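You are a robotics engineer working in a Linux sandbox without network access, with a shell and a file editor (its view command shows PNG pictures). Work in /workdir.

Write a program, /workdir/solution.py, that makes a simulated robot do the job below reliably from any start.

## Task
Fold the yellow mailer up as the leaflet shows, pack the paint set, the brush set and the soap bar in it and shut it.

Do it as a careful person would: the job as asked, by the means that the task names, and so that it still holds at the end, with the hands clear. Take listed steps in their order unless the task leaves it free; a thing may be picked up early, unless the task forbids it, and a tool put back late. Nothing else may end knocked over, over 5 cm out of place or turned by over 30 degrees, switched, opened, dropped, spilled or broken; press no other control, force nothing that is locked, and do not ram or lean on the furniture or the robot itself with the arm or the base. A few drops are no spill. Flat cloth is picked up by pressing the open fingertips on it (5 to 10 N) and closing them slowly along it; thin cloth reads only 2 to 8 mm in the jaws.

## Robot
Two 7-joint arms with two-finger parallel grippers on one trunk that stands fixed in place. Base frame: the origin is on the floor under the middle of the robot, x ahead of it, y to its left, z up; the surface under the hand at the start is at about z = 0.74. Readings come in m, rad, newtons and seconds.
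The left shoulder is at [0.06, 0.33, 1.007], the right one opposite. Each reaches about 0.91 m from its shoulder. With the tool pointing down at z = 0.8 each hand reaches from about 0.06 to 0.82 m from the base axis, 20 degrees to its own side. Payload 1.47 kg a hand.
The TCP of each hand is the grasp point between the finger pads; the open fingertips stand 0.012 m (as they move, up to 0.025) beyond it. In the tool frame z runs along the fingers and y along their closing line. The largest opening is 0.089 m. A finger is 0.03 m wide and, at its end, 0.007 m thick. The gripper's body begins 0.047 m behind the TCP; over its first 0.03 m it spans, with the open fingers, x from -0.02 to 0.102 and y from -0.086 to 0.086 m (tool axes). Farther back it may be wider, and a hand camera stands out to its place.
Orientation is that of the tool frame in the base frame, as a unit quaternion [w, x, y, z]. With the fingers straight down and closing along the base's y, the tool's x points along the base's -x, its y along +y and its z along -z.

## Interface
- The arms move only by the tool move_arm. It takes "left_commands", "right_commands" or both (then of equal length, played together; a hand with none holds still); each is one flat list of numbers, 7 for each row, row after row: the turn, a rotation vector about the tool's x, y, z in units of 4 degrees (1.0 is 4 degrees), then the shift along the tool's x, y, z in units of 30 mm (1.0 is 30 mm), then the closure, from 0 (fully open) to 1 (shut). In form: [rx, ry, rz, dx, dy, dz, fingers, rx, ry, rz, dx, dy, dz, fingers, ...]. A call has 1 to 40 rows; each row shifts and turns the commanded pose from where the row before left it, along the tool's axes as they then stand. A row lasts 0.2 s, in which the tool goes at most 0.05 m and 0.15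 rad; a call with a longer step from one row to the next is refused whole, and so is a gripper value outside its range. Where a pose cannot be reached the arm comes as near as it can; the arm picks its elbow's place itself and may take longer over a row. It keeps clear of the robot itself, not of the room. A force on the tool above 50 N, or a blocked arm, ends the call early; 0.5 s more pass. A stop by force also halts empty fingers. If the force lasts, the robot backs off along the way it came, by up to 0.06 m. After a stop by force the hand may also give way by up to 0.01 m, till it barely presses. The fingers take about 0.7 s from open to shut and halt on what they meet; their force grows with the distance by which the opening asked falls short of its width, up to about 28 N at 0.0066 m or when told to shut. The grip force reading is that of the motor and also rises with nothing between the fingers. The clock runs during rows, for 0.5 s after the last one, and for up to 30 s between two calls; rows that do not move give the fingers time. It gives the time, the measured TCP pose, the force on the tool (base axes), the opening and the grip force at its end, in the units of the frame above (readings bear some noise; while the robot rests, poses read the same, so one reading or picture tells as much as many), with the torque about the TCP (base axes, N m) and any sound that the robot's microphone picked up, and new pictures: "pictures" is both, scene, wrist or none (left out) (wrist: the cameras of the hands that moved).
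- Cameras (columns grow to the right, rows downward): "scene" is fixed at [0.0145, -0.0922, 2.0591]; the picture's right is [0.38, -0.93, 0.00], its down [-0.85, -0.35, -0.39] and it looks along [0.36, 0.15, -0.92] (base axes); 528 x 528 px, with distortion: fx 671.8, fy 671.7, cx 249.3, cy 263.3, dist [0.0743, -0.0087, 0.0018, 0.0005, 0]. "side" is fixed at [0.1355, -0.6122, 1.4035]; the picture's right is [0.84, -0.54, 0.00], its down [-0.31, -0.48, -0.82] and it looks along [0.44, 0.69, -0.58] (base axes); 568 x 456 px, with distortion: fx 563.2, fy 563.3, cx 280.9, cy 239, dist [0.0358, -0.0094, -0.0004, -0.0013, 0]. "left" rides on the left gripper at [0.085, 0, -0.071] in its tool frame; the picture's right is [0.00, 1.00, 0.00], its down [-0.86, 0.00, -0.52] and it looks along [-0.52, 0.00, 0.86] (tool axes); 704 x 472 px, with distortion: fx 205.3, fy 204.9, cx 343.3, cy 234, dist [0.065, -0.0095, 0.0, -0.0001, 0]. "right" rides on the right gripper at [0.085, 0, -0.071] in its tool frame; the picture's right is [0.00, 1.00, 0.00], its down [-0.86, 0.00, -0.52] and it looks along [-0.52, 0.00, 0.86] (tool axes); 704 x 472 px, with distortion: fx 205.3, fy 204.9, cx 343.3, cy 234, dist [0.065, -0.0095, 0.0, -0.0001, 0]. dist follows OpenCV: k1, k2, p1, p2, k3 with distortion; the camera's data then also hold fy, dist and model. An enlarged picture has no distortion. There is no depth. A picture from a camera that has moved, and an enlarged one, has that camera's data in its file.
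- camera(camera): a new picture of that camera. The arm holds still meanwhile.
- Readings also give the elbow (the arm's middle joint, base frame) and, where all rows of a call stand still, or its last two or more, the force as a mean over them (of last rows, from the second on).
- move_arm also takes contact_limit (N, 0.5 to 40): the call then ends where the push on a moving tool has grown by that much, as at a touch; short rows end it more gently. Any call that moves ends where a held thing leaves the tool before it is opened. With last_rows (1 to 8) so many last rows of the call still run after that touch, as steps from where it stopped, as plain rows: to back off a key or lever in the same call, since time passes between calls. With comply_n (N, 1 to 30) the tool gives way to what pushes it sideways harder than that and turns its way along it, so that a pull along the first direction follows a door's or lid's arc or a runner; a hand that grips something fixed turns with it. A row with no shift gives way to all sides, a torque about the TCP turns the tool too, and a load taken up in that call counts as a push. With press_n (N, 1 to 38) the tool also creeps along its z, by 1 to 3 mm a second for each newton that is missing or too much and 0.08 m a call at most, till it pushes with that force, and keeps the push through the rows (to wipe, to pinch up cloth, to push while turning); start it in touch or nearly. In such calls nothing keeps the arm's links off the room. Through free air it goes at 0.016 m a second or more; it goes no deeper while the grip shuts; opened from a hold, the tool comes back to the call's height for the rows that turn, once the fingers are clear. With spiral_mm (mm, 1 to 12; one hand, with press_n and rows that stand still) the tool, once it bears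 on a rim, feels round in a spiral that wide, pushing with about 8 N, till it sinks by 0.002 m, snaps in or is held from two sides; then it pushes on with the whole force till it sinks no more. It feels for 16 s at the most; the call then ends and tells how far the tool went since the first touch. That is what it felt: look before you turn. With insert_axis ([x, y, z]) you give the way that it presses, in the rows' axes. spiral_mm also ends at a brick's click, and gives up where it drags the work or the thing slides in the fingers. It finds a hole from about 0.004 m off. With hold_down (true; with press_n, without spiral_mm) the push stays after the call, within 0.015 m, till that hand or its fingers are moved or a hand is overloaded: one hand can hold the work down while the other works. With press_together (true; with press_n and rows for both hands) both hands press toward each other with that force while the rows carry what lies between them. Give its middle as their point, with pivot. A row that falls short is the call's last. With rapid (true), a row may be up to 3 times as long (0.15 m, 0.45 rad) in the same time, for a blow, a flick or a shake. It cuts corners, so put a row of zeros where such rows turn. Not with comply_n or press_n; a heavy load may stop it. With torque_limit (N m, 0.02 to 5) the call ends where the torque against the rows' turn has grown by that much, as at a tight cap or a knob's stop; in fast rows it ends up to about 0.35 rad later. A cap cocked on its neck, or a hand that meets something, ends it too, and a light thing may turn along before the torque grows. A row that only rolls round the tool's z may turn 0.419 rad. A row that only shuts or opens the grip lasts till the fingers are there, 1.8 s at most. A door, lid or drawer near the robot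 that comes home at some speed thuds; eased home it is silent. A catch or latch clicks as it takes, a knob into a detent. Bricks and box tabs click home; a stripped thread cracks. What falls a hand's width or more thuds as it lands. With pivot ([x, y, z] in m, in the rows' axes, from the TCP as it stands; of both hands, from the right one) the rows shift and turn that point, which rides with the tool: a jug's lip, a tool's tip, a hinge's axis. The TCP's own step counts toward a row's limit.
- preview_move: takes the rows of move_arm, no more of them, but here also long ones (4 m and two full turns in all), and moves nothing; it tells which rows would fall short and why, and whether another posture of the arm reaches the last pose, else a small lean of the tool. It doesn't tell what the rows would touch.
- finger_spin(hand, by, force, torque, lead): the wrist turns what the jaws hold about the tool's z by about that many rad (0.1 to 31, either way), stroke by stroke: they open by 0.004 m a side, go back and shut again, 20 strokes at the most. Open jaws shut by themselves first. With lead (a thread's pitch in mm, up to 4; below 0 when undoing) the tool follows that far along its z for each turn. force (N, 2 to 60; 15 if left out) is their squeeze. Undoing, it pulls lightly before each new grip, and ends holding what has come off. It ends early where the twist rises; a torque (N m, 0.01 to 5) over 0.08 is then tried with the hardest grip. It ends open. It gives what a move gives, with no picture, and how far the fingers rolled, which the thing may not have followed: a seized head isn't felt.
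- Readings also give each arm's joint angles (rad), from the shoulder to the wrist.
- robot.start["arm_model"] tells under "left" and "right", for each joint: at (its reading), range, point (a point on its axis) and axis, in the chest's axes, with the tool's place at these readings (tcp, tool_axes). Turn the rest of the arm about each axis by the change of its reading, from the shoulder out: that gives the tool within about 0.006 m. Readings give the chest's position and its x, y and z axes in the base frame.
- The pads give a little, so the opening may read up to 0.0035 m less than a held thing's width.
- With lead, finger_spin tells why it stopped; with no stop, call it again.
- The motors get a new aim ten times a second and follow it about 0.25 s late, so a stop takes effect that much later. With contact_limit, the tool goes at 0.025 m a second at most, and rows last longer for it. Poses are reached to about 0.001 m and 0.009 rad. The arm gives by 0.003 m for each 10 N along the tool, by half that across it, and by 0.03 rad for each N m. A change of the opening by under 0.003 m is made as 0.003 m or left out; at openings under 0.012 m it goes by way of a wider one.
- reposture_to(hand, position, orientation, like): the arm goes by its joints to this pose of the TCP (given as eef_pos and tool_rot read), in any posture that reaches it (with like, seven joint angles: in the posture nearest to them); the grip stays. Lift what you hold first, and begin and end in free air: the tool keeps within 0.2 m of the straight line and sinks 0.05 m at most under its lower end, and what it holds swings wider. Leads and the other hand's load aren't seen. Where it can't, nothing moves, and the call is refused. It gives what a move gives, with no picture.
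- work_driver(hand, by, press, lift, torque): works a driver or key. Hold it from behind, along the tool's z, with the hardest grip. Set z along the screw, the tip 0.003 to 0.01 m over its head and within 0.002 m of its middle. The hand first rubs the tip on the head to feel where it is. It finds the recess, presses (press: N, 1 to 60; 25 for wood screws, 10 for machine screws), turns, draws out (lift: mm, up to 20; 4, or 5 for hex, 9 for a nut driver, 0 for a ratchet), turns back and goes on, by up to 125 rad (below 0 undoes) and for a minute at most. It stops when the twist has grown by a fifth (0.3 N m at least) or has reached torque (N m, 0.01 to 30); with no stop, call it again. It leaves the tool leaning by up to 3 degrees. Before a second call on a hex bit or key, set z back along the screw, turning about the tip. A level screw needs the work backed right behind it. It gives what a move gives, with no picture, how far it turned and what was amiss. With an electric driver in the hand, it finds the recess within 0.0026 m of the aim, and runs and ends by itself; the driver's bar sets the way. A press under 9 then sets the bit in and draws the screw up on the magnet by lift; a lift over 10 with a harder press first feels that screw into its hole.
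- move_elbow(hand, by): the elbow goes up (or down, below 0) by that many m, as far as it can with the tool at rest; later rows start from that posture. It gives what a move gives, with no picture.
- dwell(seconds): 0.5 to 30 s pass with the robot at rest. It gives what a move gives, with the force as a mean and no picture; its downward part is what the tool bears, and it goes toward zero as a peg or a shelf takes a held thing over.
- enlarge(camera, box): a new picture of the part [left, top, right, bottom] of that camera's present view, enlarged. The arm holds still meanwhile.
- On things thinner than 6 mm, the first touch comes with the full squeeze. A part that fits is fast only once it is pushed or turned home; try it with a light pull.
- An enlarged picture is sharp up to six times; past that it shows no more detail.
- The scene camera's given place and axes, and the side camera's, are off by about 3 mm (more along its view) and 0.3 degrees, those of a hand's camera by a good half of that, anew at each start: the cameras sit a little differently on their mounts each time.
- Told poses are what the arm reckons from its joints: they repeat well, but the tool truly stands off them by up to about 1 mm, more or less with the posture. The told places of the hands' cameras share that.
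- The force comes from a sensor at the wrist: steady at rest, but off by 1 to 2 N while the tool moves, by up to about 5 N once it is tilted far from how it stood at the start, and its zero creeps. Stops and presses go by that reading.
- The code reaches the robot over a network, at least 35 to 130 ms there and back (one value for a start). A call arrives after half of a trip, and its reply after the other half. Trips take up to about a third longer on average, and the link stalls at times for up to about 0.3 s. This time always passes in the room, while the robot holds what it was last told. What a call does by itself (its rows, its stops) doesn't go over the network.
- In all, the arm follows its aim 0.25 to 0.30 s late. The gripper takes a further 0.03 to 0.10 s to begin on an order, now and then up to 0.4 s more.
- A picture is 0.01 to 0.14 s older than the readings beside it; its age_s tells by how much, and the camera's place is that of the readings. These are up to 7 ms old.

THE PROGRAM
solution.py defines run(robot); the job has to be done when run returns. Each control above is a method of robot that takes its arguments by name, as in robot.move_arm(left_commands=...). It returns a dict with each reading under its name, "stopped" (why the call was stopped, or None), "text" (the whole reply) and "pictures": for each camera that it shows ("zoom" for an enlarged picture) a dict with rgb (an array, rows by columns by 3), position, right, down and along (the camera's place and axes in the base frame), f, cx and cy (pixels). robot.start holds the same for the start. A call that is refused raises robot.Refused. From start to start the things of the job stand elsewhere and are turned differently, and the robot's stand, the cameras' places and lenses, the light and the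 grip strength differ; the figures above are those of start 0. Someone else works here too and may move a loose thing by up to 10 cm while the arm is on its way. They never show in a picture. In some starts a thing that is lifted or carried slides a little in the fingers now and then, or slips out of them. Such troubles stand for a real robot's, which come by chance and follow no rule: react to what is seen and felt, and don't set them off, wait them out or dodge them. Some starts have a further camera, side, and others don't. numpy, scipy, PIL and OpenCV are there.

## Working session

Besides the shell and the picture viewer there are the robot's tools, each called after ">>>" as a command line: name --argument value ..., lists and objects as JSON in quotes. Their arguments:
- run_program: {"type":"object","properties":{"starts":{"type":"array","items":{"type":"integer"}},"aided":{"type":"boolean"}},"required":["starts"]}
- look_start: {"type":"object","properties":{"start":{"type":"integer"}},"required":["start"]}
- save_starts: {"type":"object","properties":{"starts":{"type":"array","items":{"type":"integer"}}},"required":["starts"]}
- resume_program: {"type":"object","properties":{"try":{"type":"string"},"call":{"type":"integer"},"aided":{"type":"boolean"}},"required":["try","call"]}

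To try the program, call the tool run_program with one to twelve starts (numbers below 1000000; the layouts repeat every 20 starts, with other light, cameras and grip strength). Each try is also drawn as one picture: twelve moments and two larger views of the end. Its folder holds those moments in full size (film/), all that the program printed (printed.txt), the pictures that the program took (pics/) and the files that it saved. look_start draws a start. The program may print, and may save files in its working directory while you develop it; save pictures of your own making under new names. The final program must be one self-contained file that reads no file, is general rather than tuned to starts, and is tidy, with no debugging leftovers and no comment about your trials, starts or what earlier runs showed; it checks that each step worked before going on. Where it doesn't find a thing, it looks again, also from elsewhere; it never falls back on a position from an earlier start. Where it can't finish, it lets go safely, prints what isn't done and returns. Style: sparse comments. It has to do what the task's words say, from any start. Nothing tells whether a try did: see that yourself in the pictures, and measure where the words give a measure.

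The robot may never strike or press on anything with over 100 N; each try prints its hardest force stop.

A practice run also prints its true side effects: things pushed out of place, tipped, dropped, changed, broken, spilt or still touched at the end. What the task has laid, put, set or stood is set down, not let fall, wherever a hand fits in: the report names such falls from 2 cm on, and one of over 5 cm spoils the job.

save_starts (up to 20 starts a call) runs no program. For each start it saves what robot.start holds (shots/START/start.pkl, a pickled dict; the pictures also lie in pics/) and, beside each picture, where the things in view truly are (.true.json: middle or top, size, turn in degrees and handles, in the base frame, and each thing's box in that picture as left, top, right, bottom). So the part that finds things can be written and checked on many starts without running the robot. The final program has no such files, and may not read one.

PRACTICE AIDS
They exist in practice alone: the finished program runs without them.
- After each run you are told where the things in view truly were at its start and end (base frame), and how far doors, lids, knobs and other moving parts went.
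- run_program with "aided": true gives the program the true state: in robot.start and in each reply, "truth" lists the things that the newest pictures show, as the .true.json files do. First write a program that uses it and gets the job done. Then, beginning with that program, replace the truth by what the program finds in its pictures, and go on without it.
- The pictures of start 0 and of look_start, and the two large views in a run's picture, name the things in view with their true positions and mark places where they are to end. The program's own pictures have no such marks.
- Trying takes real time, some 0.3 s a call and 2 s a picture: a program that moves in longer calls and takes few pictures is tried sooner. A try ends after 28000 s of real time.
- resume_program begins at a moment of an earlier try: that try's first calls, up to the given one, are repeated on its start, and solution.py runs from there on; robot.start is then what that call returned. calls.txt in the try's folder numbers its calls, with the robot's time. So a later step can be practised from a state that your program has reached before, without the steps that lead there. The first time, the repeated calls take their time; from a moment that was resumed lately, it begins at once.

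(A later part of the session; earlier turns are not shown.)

>>> run_program --starts '[8,17,18,19,9,2,13,12]' --aided true

```text
start 8: the program ran to its end; ended at 865 s after 490 calls; force stops 0; side effects: none; picture: runs/052_start8/film.png
truly, at the start (base frame, m): yellow mailer middle [0.551, 0.031, 0.741], turned -104.0 degrees; paint set middle [0.732, 0.356, 0.749], turned -86.0 degrees; yellow mailer inside top [0.555, 0.03, 0.743], turned -104.0 degrees; brush set middle [0.573, -0.369, 0.748], turned -91.0 degrees; soap bar middle [0.529, 0.318, 0.749], turned 82.0 degrees; yellow mailer right inner wall middle [0.503, -0.157, 0.741], turned to 0.0 degrees (shut 90.0, open 0.0); yellow mailer right wall top middle [0.511, -0.124, 0.741], turned to 0.0 degrees (shut 90.0, open 0.0); yellow mailer right front ear middle [0.433, -0.06, 0.741], turned to -0.0 degrees (shut 90.0, open 0.0); yellow mailer right outer wall middle [0.52, -0.09, 0.741], turned to 0.0 degrees (shut 90.0, open 0.0); yellow mailer right back ear middle [0.611, -0.105, 0.741], turned to 0.0 degrees (shut 90.0, open 0.0); yellow mailer front wall middle [0.461, 0.054, 0.741], turned to 0.0 degrees (shut 90.0, open 0.0); yellow mailer left front ear middle [0.491, 0.168, 0.741], turned to -0.0 degrees (shut 90.0, open 0.0); yellow mailer back wall middle [0.641, 0.008, 0.741], turned to -0.0 degrees (shut 90.0, open 0.0); yellow mailer right lid wing middle [0.704, -0.117, 0.741], turned to 0.0 degrees (shut 90.0, open 0.0); yellow mailer left outer wall middle [0.581, 0.152, 0.741], turned to 0.0 degrees (shut 90.0, open 0.0); yellow mailer left wall top middle [0.59, 0.186, 0.741], turned to 0.0 degrees (shut 90.0, open 0.0)
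truly, at the end (base frame, m): yellow mailer middle [0.521, 0.0, 0.741], turned -90.0 degrees; paint set middle [0.52, 0.504, 0.749], turned 0.0 degrees; yellow mailer inside top [0.525, 0.0, 0.743], turned -90.0 degrees; brush set middle [0.522, -0.408, 0.748], turned 0.0 degrees; soap bar middle [0.514, -0.044, 0.752], turned 180.0 degrees; yellow mailer right lid wing middle [0.583, -0.106, 0.865], turned to 0.1 degrees (shut 90.0, open 0.0); yellow mailer left lid wing middle [0.584, 0.105, 0.865], turned to -0.6 degrees (shut 90.0, open 0.0); yellow mailer right wall top middle [0.521, -0.09, 0.805], turned to 90.3 degrees (shut 90.0, open 0.0); yellow mailer left wall top middle [0.521, 0.09, 0.804], turned to 92.9 degrees (shut 90.0, open 0.0); yellow mailer right front ear middle [0.486, -0.09, 0.772], turned to 89.5 degrees (shut 90.0, open 0.0); yellow mailer left front ear middle [0.487, 0.09, 0.772], turned to 89.5 degrees (shut 90.0, open 0.0); yellow mailer right outer wall middle [0.521, -0.094, 0.773], turned to 89.6 degrees (shut 90.0, open 0.0); yellow mailer left outer wall middle [0.521, 0.094, 0.773], turned to 89.6 degrees (shut 90.0, open 0.0); yellow mailer right inner wall middle [0.521, -0.086, 0.773], turned to 89.0 degrees (shut 90.0, open 0.0); yellow mailer left inner wall middle [0.521, 0.086, 0.773], turned to 86.4 degrees (shut 90.0, open 0.0); yellow mailer right back ear middle [0.555, -0.09, 0.772], turned to 89.5 degrees (shut 90.0, open 0.0)
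truly, parts that move: yellow mailer right inner wall turns from 90 (shut) to 0 (open) degrees: 0 at the start, 0 to 109.3 on the way, 89 at the end; yellow mailer right wall top turns from 90 (shut) to 0 (open) degrees: 0 at the start, -0.1 to 98.1 on the way, 90.3 at the end; yellow mailer right front ear turns from 90 (shut) to 0 (open) degrees: -0 at the start, -0.3 to 148.5 on the way, 89.5 at the end; yellow mailer right outer wall turns from 90 (shut) to 0 (open) degrees: 0 at the start, 0 to 92.2 on the way, 89.6 at the end; yellow mailer right back ear turns from 90 (shut) to 0 (open) degrees: 0 at the start, -1.3 to 151 on the way, 89.5 at the end; yellow mailer front wall turns from 90 (shut) to 0 (open) degrees: 0 at the start, 0 to 134.4 on the way, 89.3 at the end; yellow mailer left front ear turns from 90 (shut) to 0 (open) degrees: -0 at the start, -0.3 to 149.3 on the way, 89.5 at the end; yellow mailer back wall turns from 90 (shut) to 0 (open) degrees: -0 at the start, -0.4 to 135.9 on the way, 89.5 at the end
Not done pack the paint set 490

start 17: the program ran to its end; ended at 862 s after 409 calls; force stops 0; side effects: none; picture: runs/052_start17/film.png
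truly, at the start (base frame, m): yellow mailer middle [0.474, 0.013, 0.741], turned -60.0 degrees; paint set middle [0.462, 0.258, 0.749], turned 58.0 degrees; yellow mailer inside top [0.477, 0.015, 0.743], turned -60.0 degrees; brush set middle [0.459, -0.476, 0.748], turned -21.0 degrees; soap bar middle [0.602, 0.367, 0.749], turned 167.0 degrees; yellow mailer right front ear middle [0.453, -0.135, 0.741], turned to -0.0 degrees (shut 90.0, open 0.0); yellow mailer left wall top middle [0.394, 0.151, 0.741], turned to 0.0 degrees (shut 90.0, open 0.0); yellow mailer left inner wall middle [0.376, 0.181, 0.741], turned to 0.0 degrees (shut 90.0, open 0.0); yellow mailer left outer wall middle [0.411, 0.121, 0.741], turned to 0.0 degrees (shut 90.0, open 0.0); yellow mailer left back ear middle [0.494, 0.16, 0.741], turned to 0.0 degrees (shut 90.0, open 0.0); yellow mailer right outer wall middle [0.536, -0.095, 0.741], turned to 0.0 degrees (shut 90.0, open 0.0); yellow mailer right wall top middle [0.554, -0.125, 0.741], turned to 0.0 degrees (shut 90.0, open 0.0); yellow mailer front wall middle [0.393, -0.034, 0.741], turned to 0.0 degrees (shut 90.0, open 0.0); yellow mailer right inner wall middle [0.571, -0.155, 0.741], turned to 0.0 degrees (shut 90.0, open 0.0); yellow mailer left front ear middle [0.336, 0.068, 0.741], turned to -0.0 degrees (shut 90.0, open 0.0); yellow mailer left lid wing middle [0.581, 0.197, 0.741], turned to 0.0 degrees (shut 90.0, open 0.0)
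truly, at the end (base frame, m): yellow mailer middle [0.529, -0.002, 0.741], turned -89.0 degrees; paint set middle [0.53, 0.017, 0.752], turned -179.0 degrees; yellow mailer inside top [0.533, -0.002, 0.743], turned -89.0 degrees; brush set middle [0.518, -0.004, 0.769], turned -89.0 degrees; soap bar middle [0.525, -0.046, 0.752], turned 0.0 degrees; yellow mailer right wall top middle [0.53, -0.092, 0.804], turned to 90.6 degrees (shut 90.0, open 0.0); yellow mailer left wall top middle [0.528, 0.088, 0.804], turned to 90.7 degrees (shut 90.0, open 0.0); yellow mailer right front ear middle [0.495, -0.092, 0.772], turned to 89.5 degrees (shut 90.0, open 0.0); yellow mailer left front ear middle [0.494, 0.088, 0.772], turned to 89.5 degrees (shut 90.0, open 0.0); yellow mailer right outer wall middle [0.53, -0.095, 0.773], turned to 89.6 degrees (shut 90.0, open 0.0); yellow mailer left outer wall middle [0.528, 0.092, 0.773], turned to 89.6 degrees (shut 90.0, open 0.0); yellow mailer right lid wing middle [0.53, -0.084, 0.779], turned to 89.0 degrees (shut 90.0, open 0.0); yellow mailer right inner wall middle [0.53, -0.088, 0.773], turned to 88.8 degrees (shut 90.0, open 0.0); yellow mailer left lid wing middle [0.528, 0.081, 0.779], turned to 89.0 degrees (shut 90.0, open 0.0); yellow mailer left inner wall middle [0.528, 0.085, 0.773], turned to 88.7 degrees (shut 90.0, open 0.0); yellow mailer right back ear middle [0.563, -0.092, 0.771], turned to 89.6 degrees (shut 90.0, open 0.0)
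truly, parts that move: yellow mailer right front ear turns from 90 (shut) to 0 (open) degrees: -0 at the start, -0.7 to 148.5 on the way, 89.5 at the end; yellow mailer left wall top turns from 90 (shut) to 0 (open) degrees: 0 at the start, -0.1 to 98.3 on the way, 90.7 at the end; yellow mailer left inner wall turns from 90 (shut) to 0 (open) degrees: 0 at the start, 0 to 108.6 on the way, 88.7 at the end; yellow mailer left outer wall turns from 90 (shut) to 0 (open) degrees: 0 at the start, 0 to 90.4 on the way, 89.6 at the end; yellow mailer left back ear turns from 90 (shut) to 0 (open) degrees: 0 at the start, -1.3 to 150.8 on the way, 89.5 at the end; yellow mailer right outer wall turns from 90 (shut) to 0 (open) degrees: 0 at the start, 0 to 92.9 on the way, 89.6 at the end; yellow mailer right wall top turns from 90 (shut) to 0 (open) degrees: 0 at the start, -0.1 to 98 on the way, 90.6 at the end; yellow mailer front wall turns from 90 (shut) to 0 (open) degrees: 0 at the start, 0 to 134.7 on the way, 89.3 at the end
== done 409 mishaps []

start 18: the program ran to its end; ended at 533 s after 263 calls; force stops 0; side effects: none; picture: runs/052_start18/film.png
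truly, at the start (base frame, m): yellow mailer middle [0.354, 0.093, 0.741], turned -93.0 degrees; paint set middle [0.39, 0.465, 0.749], turned 149.0 degrees; yellow mailer inside top [0.358, 0.093, 0.743], turned -93.0 degrees; brush set middle [0.336, -0.245, 0.748], turned -72.0 degrees; soap bar middle [0.651, 0.383, 0.749], turned 110.0 degrees; yellow mailer right back ear middle [0.44, -0.028, 0.741], turned to 0.0 degrees (shut 90.0, open 0.0); yellow mailer left inner wall middle [0.363, 0.287, 0.741], turned to 0.0 degrees (shut 90.0, open 0.0); yellow mailer right lid wing middle [0.534, -0.021, 0.741], turned to 0.0 degrees (shut 90.0, open 0.0); yellow mailer left wall top middle [0.362, 0.253, 0.741], turned to 0.0 degrees (shut 90.0, open 0.0); yellow mailer right outer wall middle [0.348, -0.032, 0.741], turned to 0.0 degrees (shut 90.0, open 0.0); yellow mailer back wall middle [0.447, 0.089, 0.741], turned to -0.0 degrees (shut 90.0, open 0.0); yellow mailer right wall top middle [0.346, -0.066, 0.741], turned to 0.0 degrees (shut 90.0, open 0.0); yellow mailer left outer wall middle [0.36, 0.218, 0.741], turned to 0.0 degrees (shut 90.0, open 0.0); yellow mailer lid middle [0.538, 0.084, 0.741], turned to -0.0 degrees (shut 90.0, open 0.0); yellow mailer right inner wall middle [0.344, -0.101, 0.741], turned to 0.0 degrees (shut 90.0, open 0.0); yellow mailer left back ear middle [0.451, 0.206, 0.741], turned to 0.0 degrees (shut 90.0, open 0.0)
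truly, at the end (base frame, m): yellow mailer middle [0.516, -0.007, 0.741], turned -95.0 degrees; paint set middle [0.39, 0.465, 0.749], turned 149.0 degrees; yellow mailer inside top [0.52, -0.007, 0.743], turned -95.0 degrees; brush set middle [0.524, -0.41, 0.748], turned 0.0 degrees; soap bar middle [0.651, 0.383, 0.749], turned 110.0 degrees; yellow mailer right wall top middle [0.504, -0.141, 0.794], turned to 16.6 degrees (shut 90.0, open 0.0); yellow mailer right inner wall middle [0.506, -0.119, 0.817], turned to 71.3 degrees (shut 90.0, open 0.0); yellow mailer left inner wall middle [0.533, 0.186, 0.743], turned to 1.1 degrees (shut 90.0, open 0.0); yellow mailer right front ear middle [0.464, -0.096, 0.778], turned to 82.2 degrees (shut 90.0, open 0.0); yellow mailer right outer wall middle [0.506, -0.12, 0.766], turned to 50.8 degrees (shut 90.0, open 0.0); yellow mailer left front ear middle [0.479, 0.098, 0.777], turned to 64.7 degrees (shut 90.0, open 0.0); yellow mailer right lid wing middle [0.625, -0.123, 0.851], turned to -0.5 degrees (shut 90.0, open 0.0); yellow mailer left wall top middle [0.53, 0.152, 0.742], turned to 1.0 degrees (shut 90.0, open 0.0); yellow mailer right back ear middle [0.559, -0.104, 0.781], turned to 83.3 degrees (shut 90.0, open 0.0); yellow mailer left outer wall middle [0.527, 0.117, 0.742], turned to 0.2 degrees (shut 90.0, open 0.0); yellow mailer left back ear middle [0.578, 0.089, 0.78], turned to 65.5 degrees (shut 90.0, open 0.0)
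truly, parts that move: yellow mailer right back ear turns from 90 (shut) to 0 (open) degrees: 0 at the start, -8.2 to 151.3 on the way, 83.3 at the end; yellow mailer left inner wall turns from 90 (shut) to 0 (open) degrees: 0 at the start, 0 to 1.4 on the way, 1.1 at the end; yellow mailer right lid wing turns from 90 (shut) to 0 (open) degrees: 0 at the start, -0.5 to 0.1 on the way, -0.5 at the end; yellow mailer left wall top turns from 90 (shut) to 0 (open) degrees: 0 at the start, -0.1 to 1.7 on the way, 1 at the end; yellow mailer right outer wall turns from 90 (shut) to 0 (open) degrees: 0 at the start, 0 to 92.4 on the way, 50.8 at the end; yellow mailer back wall turns from 90 (shut) to 0 (open) degrees: -0 at the start, -0 to 136.1 on the way, 62.9 at the end; yellow mailer right wall top turns from 90 (shut) to 0 (open) degrees: 0 at the start, -1.7 to 75.8 on the way, 16.6 at the end; yellow mailer left outer wall turns from 90 (shut) to 0 (open) degrees: 0 at the start, -3.1 to 3.4 on the way, 0.2 at the end
Not done roll the right wall over and lock it 262

start 19: the program ran to its end; ended at 1146 s after 598 calls; force stops 0; side effects: none; picture: runs/052_start19/film.png
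truly, at the start (base frame, m): yellow mailer middle [0.563, 0.087, 0.741], turned -78.0 degrees; paint set middle [0.6, 0.406, 0.749], turned 152.0 degrees; yellow mailer inside top [0.567, 0.088, 0.743], turned -78.0 degrees; brush set middle [0.631, -0.227, 0.748], turned 127.0 degrees; soap bar middle [0.825, 0.364, 0.749], turned -159.0 degrees; yellow mailer left inner wall middle [0.523, 0.277, 0.741], turned to 0.0 degrees (shut 90.0, open 0.0); yellow mailer left wall top middle [0.53, 0.244, 0.741], turned to 0.0 degrees (shut 90.0, open 0.0); yellow mailer left outer wall middle [0.537, 0.21, 0.741], turned to 0.0 degrees (shut 90.0, open 0.0); yellow mailer left front ear middle [0.449, 0.184, 0.741], turned to -0.0 degrees (shut 90.0, open 0.0); yellow mailer right front ear middle [0.497, -0.046, 0.741], turned to -0.0 degrees (shut 90.0, open 0.0); yellow mailer left back ear middle [0.629, 0.221, 0.741], turned to 0.0 degrees (shut 90.0, open 0.0); yellow mailer front wall middle [0.472, 0.069, 0.741], turned to 0.0 degrees (shut 90.0, open 0.0); yellow mailer right outer wall middle [0.588, -0.035, 0.741], turned to 0.0 degrees (shut 90.0, open 0.0); yellow mailer right wall top middle [0.595, -0.069, 0.741], turned to 0.0 degrees (shut 90.0, open 0.0); yellow mailer right inner wall middle [0.602, -0.103, 0.741], turned to 0.0 degrees (shut 90.0, open 0.0); yellow mailer left lid wing middle [0.723, 0.228, 0.741], turned to 0.0 degrees (shut 90.0, open 0.0)
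truly, at the end (base frame, m): yellow mailer middle [0.525, 0.0, 0.741], turned -90.0 degrees; paint set middle [0.525, 0.017, 0.752], turned 0.0 degrees; yellow mailer inside top [0.529, 0.0, 0.743], turned -90.0 degrees; brush set middle [0.514, -0.004, 0.769], turned 89.0 degrees; soap bar middle [0.516, -0.044, 0.752], turned -1.0 degrees; yellow mailer right wall top middle [0.525, -0.09, 0.805], turned to 89.4 degrees (shut 90.0, open 0.0); yellow mailer left wall top middle [0.526, 0.091, 0.804], turned to 92.9 degrees (shut 90.0, open 0.0); yellow mailer right front ear middle [0.491, -0.09, 0.772], turned to 89.5 degrees (shut 90.0, open 0.0); yellow mailer left front ear middle [0.491, 0.09, 0.772], turned to 89.5 degrees (shut 90.0, open 0.0); yellow mailer right outer wall middle [0.525, -0.093, 0.773], turned to 89.6 degrees (shut 90.0, open 0.0); yellow mailer left outer wall middle [0.526, 0.094, 0.773], turned to 89.6 degrees (shut 90.0, open 0.0); yellow mailer right lid wing middle [0.526, -0.082, 0.779], turned to 89.0 degrees (shut 90.0, open 0.0); yellow mailer right inner wall middle [0.525, -0.086, 0.774], turned to 90.0 degrees (shut 90.0, open 0.0); yellow mailer left lid wing middle [0.526, 0.083, 0.779], turned to 89.0 degrees (shut 90.0, open 0.0); yellow mailer left inner wall middle [0.525, 0.087, 0.773], turned to 86.4 degrees (shut 90.0, open 0.0); yellow mailer right back ear middle [0.559, -0.09, 0.771], turned to 89.6 degrees (shut 90.0, open 0.0)
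truly, parts that move: yellow mailer left inner wall turns from 90 (shut) to 0 (open) degrees: 0 at the start, 0 to 109.2 on the way, 86.4 at the end; yellow mailer left wall top turns from 90 (shut) to 0 (open) degrees: 0 at the start, -0.1 to 98.2 on the way, 92.9 at the end; yellow mailer left outer wall turns from 90 (shut) to 0 (open) degrees: 0 at the start, 0 to 90.4 on the way, 89.6 at the end; yellow mailer left front ear turns from 90 (shut) to 0 (open) degrees: -0 at the start, -0.1 to 147.5 on the way, 89.5 at the end; yellow mailer right front ear turns from 90 (shut) to 0 (open) degrees: -0 at the start, -0.1 to 149.9 on the way, 89.5 at the end; yellow mailer left back ear turns from 90 (shut) to 0 (open) degrees: 0 at the start, -1.4 to 153.5 on the way, 89.5 at the end; yellow mailer front wall turns from 90 (shut) to 0 (open) degrees: 0 at the start, 0 to 134 on the way, 89.3 at the end; yellow mailer right outer wall turns from 90 (shut) to 0 (open) degrees: 0 at the start, 0 to 93 on the way, 89.6 at the end
== done 598 mishaps ["#348 the paint set isn't seen", "#378 the paint set isn't seen", "#436 the paint set couldn't be picked up", "#494 the paint set couldn't be picked up"]

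start 9: the program ran to its end; ended at 694 s after 330 calls; force stops 0; side effects: none; picture: runs/052_start9/film.png
truly, at the start (base frame, m): yellow mailer middle [0.59, 0.009, 0.741], turned -129.0 degrees; paint set middle [0.59, 0.293, 0.749], turned 24.0 degrees; yellow mailer inside top [0.593, 0.006, 0.743], turned -129.0 degrees; brush set middle [0.58, -0.431, 0.748], turned 9.0 degrees; soap bar middle [0.772, 0.337, 0.749], turned 107.0 degrees; yellow mailer front wall middle [0.519, 0.068, 0.741], turned to 0.0 degrees (shut 90.0, open 0.0); yellow mailer right inner wall middle [0.467, -0.141, 0.741], turned to 0.0 degrees (shut 90.0, open 0.0); yellow mailer left front ear middle [0.594, 0.158, 0.741], turned to -0.0 degrees (shut 90.0, open 0.0); yellow mailer right wall top middle [0.489, -0.115, 0.741], turned to 0.0 degrees (shut 90.0, open 0.0); yellow mailer right outer wall middle [0.511, -0.088, 0.741], turned to 0.0 degrees (shut 90.0, open 0.0); yellow mailer right front ear middle [0.445, -0.023, 0.741], turned to -0.0 degrees (shut 90.0, open 0.0); yellow mailer right back ear middle [0.587, -0.14, 0.741], turned to 0.0 degrees (shut 90.0, open 0.0); yellow mailer left outer wall middle [0.67, 0.106, 0.741], turned to 0.0 degrees (shut 90.0, open 0.0); yellow mailer left wall top middle [0.692, 0.132, 0.741], turned to 0.0 degrees (shut 90.0, open 0.0); yellow mailer right lid wing middle [0.667, -0.19, 0.741], turned to 0.0 degrees (shut 90.0, open 0.0); yellow mailer left inner wall middle [0.714, 0.159, 0.741], turned to 0.0 degrees (shut 90.0, open 0.0)
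truly, at the end (base frame, m): yellow mailer middle [0.525, -0.002, 0.741], turned -90.0 degrees; paint set middle [0.522, 0.411, 0.749], turned 0.0 degrees; yellow mailer inside top [0.529, -0.002, 0.743], turned -90.0 degrees; brush set middle [0.58, -0.431, 0.748], turned 9.0 degrees; soap bar middle [0.519, 0.511, 0.749], turned 180.0 degrees; yellow mailer left inner wall middle [0.524, 0.192, 0.742], turned to 0.0 degrees (shut 90.0, open 0.0); yellow mailer right lid wing middle [0.595, -0.107, 0.865], turned to 0.1 degrees (shut 90.0, open 0.0); yellow mailer left lid wing middle [0.595, 0.103, 0.865], turned to -0.7 degrees (shut 90.0, open 0.0); yellow mailer left wall top middle [0.524, 0.158, 0.742], turned to -0.0 degrees (shut 90.0, open 0.0); yellow mailer right wall top middle [0.525, -0.093, 0.805], turned to 78.8 degrees (shut 90.0, open 0.0); yellow mailer left front ear middle [0.487, 0.093, 0.774], turned to 78.7 degrees (shut 90.0, open 0.0); yellow mailer right front ear middle [0.489, -0.093, 0.774], turned to 89.5 degrees (shut 90.0, open 0.0); yellow mailer right outer wall middle [0.525, -0.096, 0.773], turned to 89.6 degrees (shut 90.0, open 0.0); yellow mailer left outer wall middle [0.524, 0.123, 0.742], turned to 0.3 degrees (shut 90.0, open 0.0); yellow mailer right inner wall middle [0.525, -0.089, 0.775], turned to 100.5 degrees (shut 90.0, open 0.0); yellow mailer left back ear middle [0.56, 0.092, 0.773], turned to 80.6 degrees (shut 90.0, open 0.0)
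truly, parts that move: yellow mailer front wall turns from 90 (shut) to 0 (open) degrees: 0 at the start, 0 to 134.7 on the way, 85.9 at the end; yellow mailer right inner wall turns from 90 (shut) to 0 (open) degrees: 0 at the start, 0 to 110.8 on the way, 100.5 at the end; yellow mailer left front ear turns from 90 (shut) to 0 (open) degrees: -0 at the start, -0.7 to 149 on the way, 78.7 at the end; yellow mailer right wall top turns from 90 (shut) to 0 (open) degrees: 0 at the start, -0.1 to 98.2 on the way, 78.8 at the end; yellow mailer right outer wall turns from 90 (shut) to 0 (open) degrees: 0 at the start, 0 to 92.1 on the way, 89.6 at the end; yellow mailer right front ear turns from 90 (shut) to 0 (open) degrees: -0 at the start, -0.7 to 148.7 on the way, 89.5 at the end; yellow mailer right back ear turns from 90 (shut) to 0 (open) degrees: 0 at the start, -1.2 to 150.8 on the way, 89.5 at the end; yellow mailer left outer wall turns from 90 (shut) to 0 (open) degrees: 0 at the start, 0 to 0.8 on the way, 0.3 at the end
Not done roll the right wall over and lock it 330

start 2: the program ran to its end; ended at 780 s after 369 calls; force stops 0; side effects: none; picture: runs/052_start2/film.png
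truly, at the start (base frame, m): yellow mailer middle [0.526, 0.121, 0.741], turned -83.0 degrees; paint set middle [0.699, 0.333, 0.749], turned 50.0 degrees; yellow mailer inside top [0.53, 0.122, 0.743], turned -83.0 degrees; brush set middle [0.651, -0.304, 0.748], turned 147.0 degrees; soap bar middle [0.726, 0.465, 0.749], turned -40.0 degrees; yellow mailer left inner wall middle [0.504, 0.314, 0.741], turned to 0.0 degrees (shut 90.0, open 0.0); yellow mailer left wall top middle [0.508, 0.28, 0.741], turned to 0.0 degrees (shut 90.0, open 0.0); yellow mailer left outer wall middle [0.512, 0.245, 0.741], turned to 0.0 degrees (shut 90.0, open 0.0); yellow mailer left back ear middle [0.604, 0.248, 0.741], turned to 0.0 degrees (shut 90.0, open 0.0); yellow mailer left front ear middle [0.422, 0.227, 0.741], turned to -0.0 degrees (shut 90.0, open 0.0); yellow mailer right front ear middle [0.448, -0.006, 0.741], turned to -0.0 degrees (shut 90.0, open 0.0); yellow mailer front wall middle [0.434, 0.111, 0.741], turned to 0.0 degrees (shut 90.0, open 0.0); yellow mailer right outer wall middle [0.54, -0.003, 0.741], turned to 0.0 degrees (shut 90.0, open 0.0); yellow mailer right wall top middle [0.544, -0.038, 0.741], turned to 0.0 degrees (shut 90.0, open 0.0); yellow mailer left lid wing middle [0.698, 0.247, 0.741], turned to 0.0 degrees (shut 90.0, open 0.0); yellow mailer right inner wall middle [0.548, -0.072, 0.741], turned to 0.0 degrees (shut 90.0, open 0.0)
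truly, at the end (base frame, m): yellow mailer middle [0.526, 0.001, 0.741], turned -89.0 degrees; paint set middle [0.524, 0.017, 0.752], turned -179.0 degrees; yellow mailer inside top [0.53, 0.001, 0.743], turned -89.0 degrees; brush set middle [0.513, -0.002, 0.769], turned 90.0 degrees; soap bar middle [0.516, -0.042, 0.752], turned -180.0 degrees; yellow mailer left wall top middle [0.525, 0.091, 0.804], turned to 92.8 degrees (shut 90.0, open 0.0); yellow mailer right wall top middle [0.527, -0.09, 0.804], turned to 90.5 degrees (shut 90.0, open 0.0); yellow mailer left front ear middle [0.491, 0.09, 0.772], turned to 89.5 degrees (shut 90.0, open 0.0); yellow mailer right front ear middle [0.493, -0.09, 0.772], turned to 89.5 degrees (shut 90.0, open 0.0); yellow mailer left outer wall middle [0.525, 0.094, 0.773], turned to 89.6 degrees (shut 90.0, open 0.0); yellow mailer right outer wall middle [0.527, -0.093, 0.773], turned to 89.6 degrees (shut 90.0, open 0.0); yellow mailer left lid wing middle [0.526, 0.083, 0.779], turned to 89.0 degrees (shut 90.0, open 0.0); yellow mailer left inner wall middle [0.525, 0.087, 0.773], turned to 86.5 degrees (shut 90.0, open 0.0); yellow mailer right lid wing middle [0.527, -0.082, 0.779], turned to 89.0 degrees (shut 90.0, open 0.0); yellow mailer right inner wall middle [0.527, -0.086, 0.773], turned to 88.8 degrees (shut 90.0, open 0.0); yellow mailer left back ear middle [0.559, 0.091, 0.771], turned to 89.6 degrees (shut 90.0, open 0.0)
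truly, parts that move: yellow mailer left inner wall turns from 90 (shut) to 0 (open) degrees: 0 at the start, 0 to 109.5 on the way, 86.5 at the end; yellow mailer left wall top turns from 90 (shut) to 0 (open) degrees: 0 at the start, -0.1 to 98.3 on the way, 92.8 at the end; yellow mailer left outer wall turns from 90 (shut) to 0 (open) degrees: 0 at the start, 0 to 90.4 on the way, 89.6 at the end; yellow mailer left back ear turns from 90 (shut) to 0 (open) degrees: 0 at the start, -1.2 to 153.3 on the way, 89.6 at the end; yellow mailer left front ear turns from 90 (shut) to 0 (open) degrees: -0 at the start, -0.6 to 148.9 on the way, 89.5 at the end; yellow mailer right front ear turns from 90 (shut) to 0 (open) degrees: -0 at the start, -0.6 to 149.5 on the way, 89.5 at the end; yellow mailer front wall turns from 90 (shut) to 0 (open) degrees: 0 at the start, 0 to 134.6 on the way, 89.3 at the end; yellow mailer right outer wall turns from 90 (shut) to 0 (open) degrees: 0 at the start, 0 to 92.9 on the way, 89.6 at the end
== done 369 mishaps []

start 13: the program ran to its end; ended at 907 s after 438 calls; force stops 0; side effects: none; picture: runs/052_start13/film.png
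truly, at the start (base frame, m): yellow mailer middle [0.402, -0.009, 0.741], turned -65.0 degrees; paint set middle [0.495, 0.432, 0.749], turned 66.0 degrees; yellow mailer inside top [0.406, -0.007, 0.743], turned -65.0 degrees; brush set middle [0.376, -0.388, 0.748], turned -108.0 degrees; soap bar middle [0.515, 0.271, 0.749], turned -168.0 degrees; yellow mailer right outer wall middle [0.455, -0.122, 0.741], turned to 0.0 degrees (shut 90.0, open 0.0); yellow mailer right wall top middle [0.47, -0.153, 0.741], turned to 0.0 degrees (shut 90.0, open 0.0); yellow mailer right inner wall middle [0.485, -0.184, 0.741], turned to 0.0 degrees (shut 90.0, open 0.0); yellow mailer right front ear middle [0.369, -0.154, 0.741], turned to -0.0 degrees (shut 90.0, open 0.0); yellow mailer right back ear middle [0.535, -0.076, 0.741], turned to 0.0 degrees (shut 90.0, open 0.0); yellow mailer front wall middle [0.318, -0.048, 0.741], turned to 0.0 degrees (shut 90.0, open 0.0); yellow mailer back wall middle [0.486, 0.031, 0.741], turned to -0.0 degrees (shut 90.0, open 0.0); yellow mailer left back ear middle [0.435, 0.137, 0.741], turned to 0.0 degrees (shut 90.0, open 0.0); yellow mailer left inner wall middle [0.319, 0.167, 0.741], turned to 0.0 degrees (shut 90.0, open 0.0); yellow mailer left wall top middle [0.334, 0.136, 0.741], turned to 0.0 degrees (shut 90.0, open 0.0); yellow mailer right lid wing middle [0.615, -0.025, 0.741], turned to 0.0 degrees (shut 90.0, open 0.0)
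truly, at the end (base frame, m): yellow mailer middle [0.528, 0.0, 0.741], turned -90.0 degrees; paint set middle [0.524, 0.017, 0.752], turned 180.0 degrees; yellow mailer inside top [0.532, 0.0, 0.743], turned -90.0 degrees; brush set middle [0.515, -0.004, 0.769], turned 90.0 degrees; soap bar middle [0.518, -0.046, 0.752], turned -1.0 degrees; yellow mailer right wall top middle [0.528, -0.09, 0.805], turned to 90.2 degrees (shut 90.0, open 0.0); yellow mailer left wall top middle [0.529, 0.09, 0.804], turned to 93.8 degrees (shut 90.0, open 0.0); yellow mailer right front ear middle [0.494, -0.09, 0.772], turned to 89.5 degrees (shut 90.0, open 0.0); yellow mailer left front ear middle [0.494, 0.09, 0.772], turned to 89.5 degrees (shut 90.0, open 0.0); yellow mailer right outer wall middle [0.528, -0.094, 0.773], turned to 89.6 degrees (shut 90.0, open 0.0); yellow mailer left outer wall middle [0.529, 0.093, 0.773], turned to 89.6 degrees (shut 90.0, open 0.0); yellow mailer right lid wing middle [0.528, -0.083, 0.779], turned to 89.0 degrees (shut 90.0, open 0.0); yellow mailer right inner wall middle [0.528, -0.087, 0.773], turned to 89.1 degrees (shut 90.0, open 0.0); yellow mailer left lid wing middle [0.529, 0.082, 0.779], turned to 89.0 degrees (shut 90.0, open 0.0); yellow mailer left inner wall middle [0.529, 0.086, 0.773], turned to 85.6 degrees (shut 90.0, open 0.0); yellow mailer right back ear middle [0.561, -0.09, 0.771], turned to 89.6 degrees (shut 90.0, open 0.0)
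truly, parts that move: yellow mailer right outer wall turns from 90 (shut) to 0 (open) degrees: 0 at the start, 0 to 92.7 on the way, 89.6 at the end; yellow mailer right wall top turns from 90 (shut) to 0 (open) degrees: 0 at the start, 0 to 98.1 on the way, 90.2 at the end; yellow mailer right inner wall turns from 90 (shut) to 0 (open) degrees: 0 at the start, 0 to 109.3 on the way, 89.1 at the end; yellow mailer right front ear turns from 90 (shut) to 0 (open) degrees: -0 at the start, -0.5 to 147.5 on the way, 89.5 at the end; yellow mailer right back ear turns from 90 (shut) to 0 (open) degrees: 0 at the start, -1.4 to 151.3 on the way, 89.6 at the end; yellow mailer front wall turns from 90 (shut) to 0 (open) degrees: 0 at the start, 0 to 134.3 on the way, 89.3 at the end; yellow mailer back wall turns from 90 (shut) to 0 (open) degrees: -0 at the start, -0.2 to 135.3 on the way, 91.1 at the end; yellow mailer left back ear turns from 90 (shut) to 0 (open) degrees: 0 at the start, -0.6 to 151.4 on the way, 89.5 at the end
== done 438 mishaps ['#124 stopped in row 17 (left hand): the arm was blocked']

start 12: the program ran to its end; ended at 859 s after 399 calls; force stops 0; side effects: none; picture: runs/052_start12/film.png
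truly, at the start (base frame, m): yellow mailer middle [0.544, 0.091, 0.741], turned -122.0 degrees; paint set middle [0.507, 0.473, 0.749], turned 18.0 degrees; yellow mailer inside top [0.548, 0.089, 0.743], turned -122.0 degrees; brush set middle [0.47, -0.236, 0.748], turned 122.0 degrees; soap bar middle [0.627, 0.465, 0.749], turned -31.0 degrees; yellow mailer right inner wall middle [0.442, -0.073, 0.741], turned to 0.0 degrees (shut 90.0, open 0.0); yellow mailer right wall top middle [0.46, -0.044, 0.741], turned to 0.0 degrees (shut 90.0, open 0.0); yellow mailer left front ear middle [0.528, 0.24, 0.741], turned to -0.0 degrees (shut 90.0, open 0.0); yellow mailer right outer wall middle [0.478, -0.015, 0.741], turned to 0.0 degrees (shut 90.0, open 0.0); yellow mailer right front ear middle [0.404, 0.04, 0.741], turned to -0.0 degrees (shut 90.0, open 0.0); yellow mailer right back ear middle [0.56, -0.057, 0.741], turned to 0.0 degrees (shut 90.0, open 0.0); yellow mailer left inner wall middle [0.647, 0.256, 0.741], turned to 0.0 degrees (shut 90.0, open 0.0); yellow mailer left wall top middle [0.629, 0.227, 0.741], turned to 0.0 degrees (shut 90.0, open 0.0); yellow mailer left outer wall middle [0.61, 0.198, 0.741], turned to 0.0 degrees (shut 90.0, open 0.0); yellow mailer front wall middle [0.466, 0.14, 0.741], turned to 0.0 degrees (shut 90.0, open 0.0); yellow mailer back wall middle [0.623, 0.042, 0.741], turned to -0.0 degrees (shut 90.0, open 0.0)
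truly, at the end (base frame, m): yellow mailer middle [0.526, 0.001, 0.741], turned -90.0 degrees; paint set middle [0.524, 0.019, 0.752], turned -180.0 degrees; yellow mailer inside top [0.53, 0.001, 0.743], turned -90.0 degrees; brush set middle [0.515, -0.002, 0.769], turned 90.0 degrees; soap bar middle [0.517, -0.041, 0.752], turned 180.0 degrees; yellow mailer left wall top middle [0.526, 0.091, 0.804], turned to 93.8 degrees (shut 90.0, open 0.0); yellow mailer right wall top middle [0.526, -0.089, 0.804], turned to 90.9 degrees (shut 90.0, open 0.0); yellow mailer left front ear middle [0.491, 0.091, 0.772], turned to 89.5 degrees (shut 90.0, open 0.0); yellow mailer right front ear middle [0.491, -0.089, 0.772], turned to 89.5 degrees (shut 90.0, open 0.0); yellow mailer left outer wall middle [0.526, 0.095, 0.773], turned to 89.6 degrees (shut 90.0, open 0.0); yellow mailer right outer wall middle [0.526, -0.092, 0.773], turned to 89.6 degrees (shut 90.0, open 0.0); yellow mailer left lid wing middle [0.526, 0.084, 0.779], turned to 89.0 degrees (shut 90.0, open 0.0); yellow mailer left inner wall middle [0.526, 0.088, 0.773], turned to 85.5 degrees (shut 90.0, open 0.0); yellow mailer right lid wing middle [0.526, -0.081, 0.779], turned to 89.0 degrees (shut 90.0, open 0.0); yellow mailer right inner wall middle [0.526, -0.085, 0.773], turned to 88.5 degrees (shut 90.0, open 0.0); yellow mailer left back ear middle [0.559, 0.091, 0.771], turned to 89.6 degrees (shut 90.0, open 0.0)
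truly, parts that move: yellow mailer right inner wall turns from 90 (shut) to 0 (open) degrees: 0 at the start, 0 to 108.6 on the way, 88.5 at the end; yellow mailer right wall top turns from 90 (shut) to 0 (open) degrees: 0 at the start, -0.1 to 98.2 on the way, 90.9 at the end; yellow mailer left front ear turns from 90 (shut) to 0 (open) degrees: -0 at the start, -0.3 to 150 on the way, 89.5 at the end; yellow mailer right outer wall turns from 90 (shut) to 0 (open) degrees: 0 at the start, 0 to 92.9 on the way, 89.6 at the end; yellow mailer right front ear turns from 90 (shut) to 0 (open) degrees: -0 at the start, -0.6 to 149 on the way, 89.5 at the end; yellow mailer right back ear turns from 90 (shut) to 0 (open) degrees: 0 at the start, -1.3 to 150.6 on the way, 89.6 at the end; yellow mailer left inner wall turns from 90 (shut) to 0 (open) degrees: 0 at the start, 0 to 109.6 on the way, 85.5 at the end; yellow mailer left wall top turns from 90 (shut) to 0 (open) degrees: 0 at the start, -0.1 to 99.4 on the way, 93.8 at the end
== done 399 mishaps ['#95 stopped in row 17 (left hand): the arm was blocked']
```

```bash
cd /workdir && ls && wc -l src/*.py && cat mk && cat dev/log
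```

```text
__pycache__
dev
mk
pics
runs
shots
solution.py
src
start0
state_ears.pkl
  284 src/core.py
   93 src/dev.py
  148 src/fold.py
  526 src/job.py
   26 src/main.py
  279 src/sight.py
 1356 total
#!/bin/bash
cd /workdir; cat src/core.py src/fold.py src/sight.py src/job.py src/main.py src/dev.py - > solution.py; python3 -m py_compile solution.py
#!/bin/bash
# log [RUN[:START]]
cd /workdir; r=${1%%:*}; s='*'; [[ $1 == *:* ]] && s=${1##*:}
[ -z "$r" ] && r=$(ls runs | tail -1 | cut -c1-3)
for d in runs/${r}_start$s; do echo "#### $d"; cat $d/log.txt 2>/dev/null || cat $d/printed.txt; done
```

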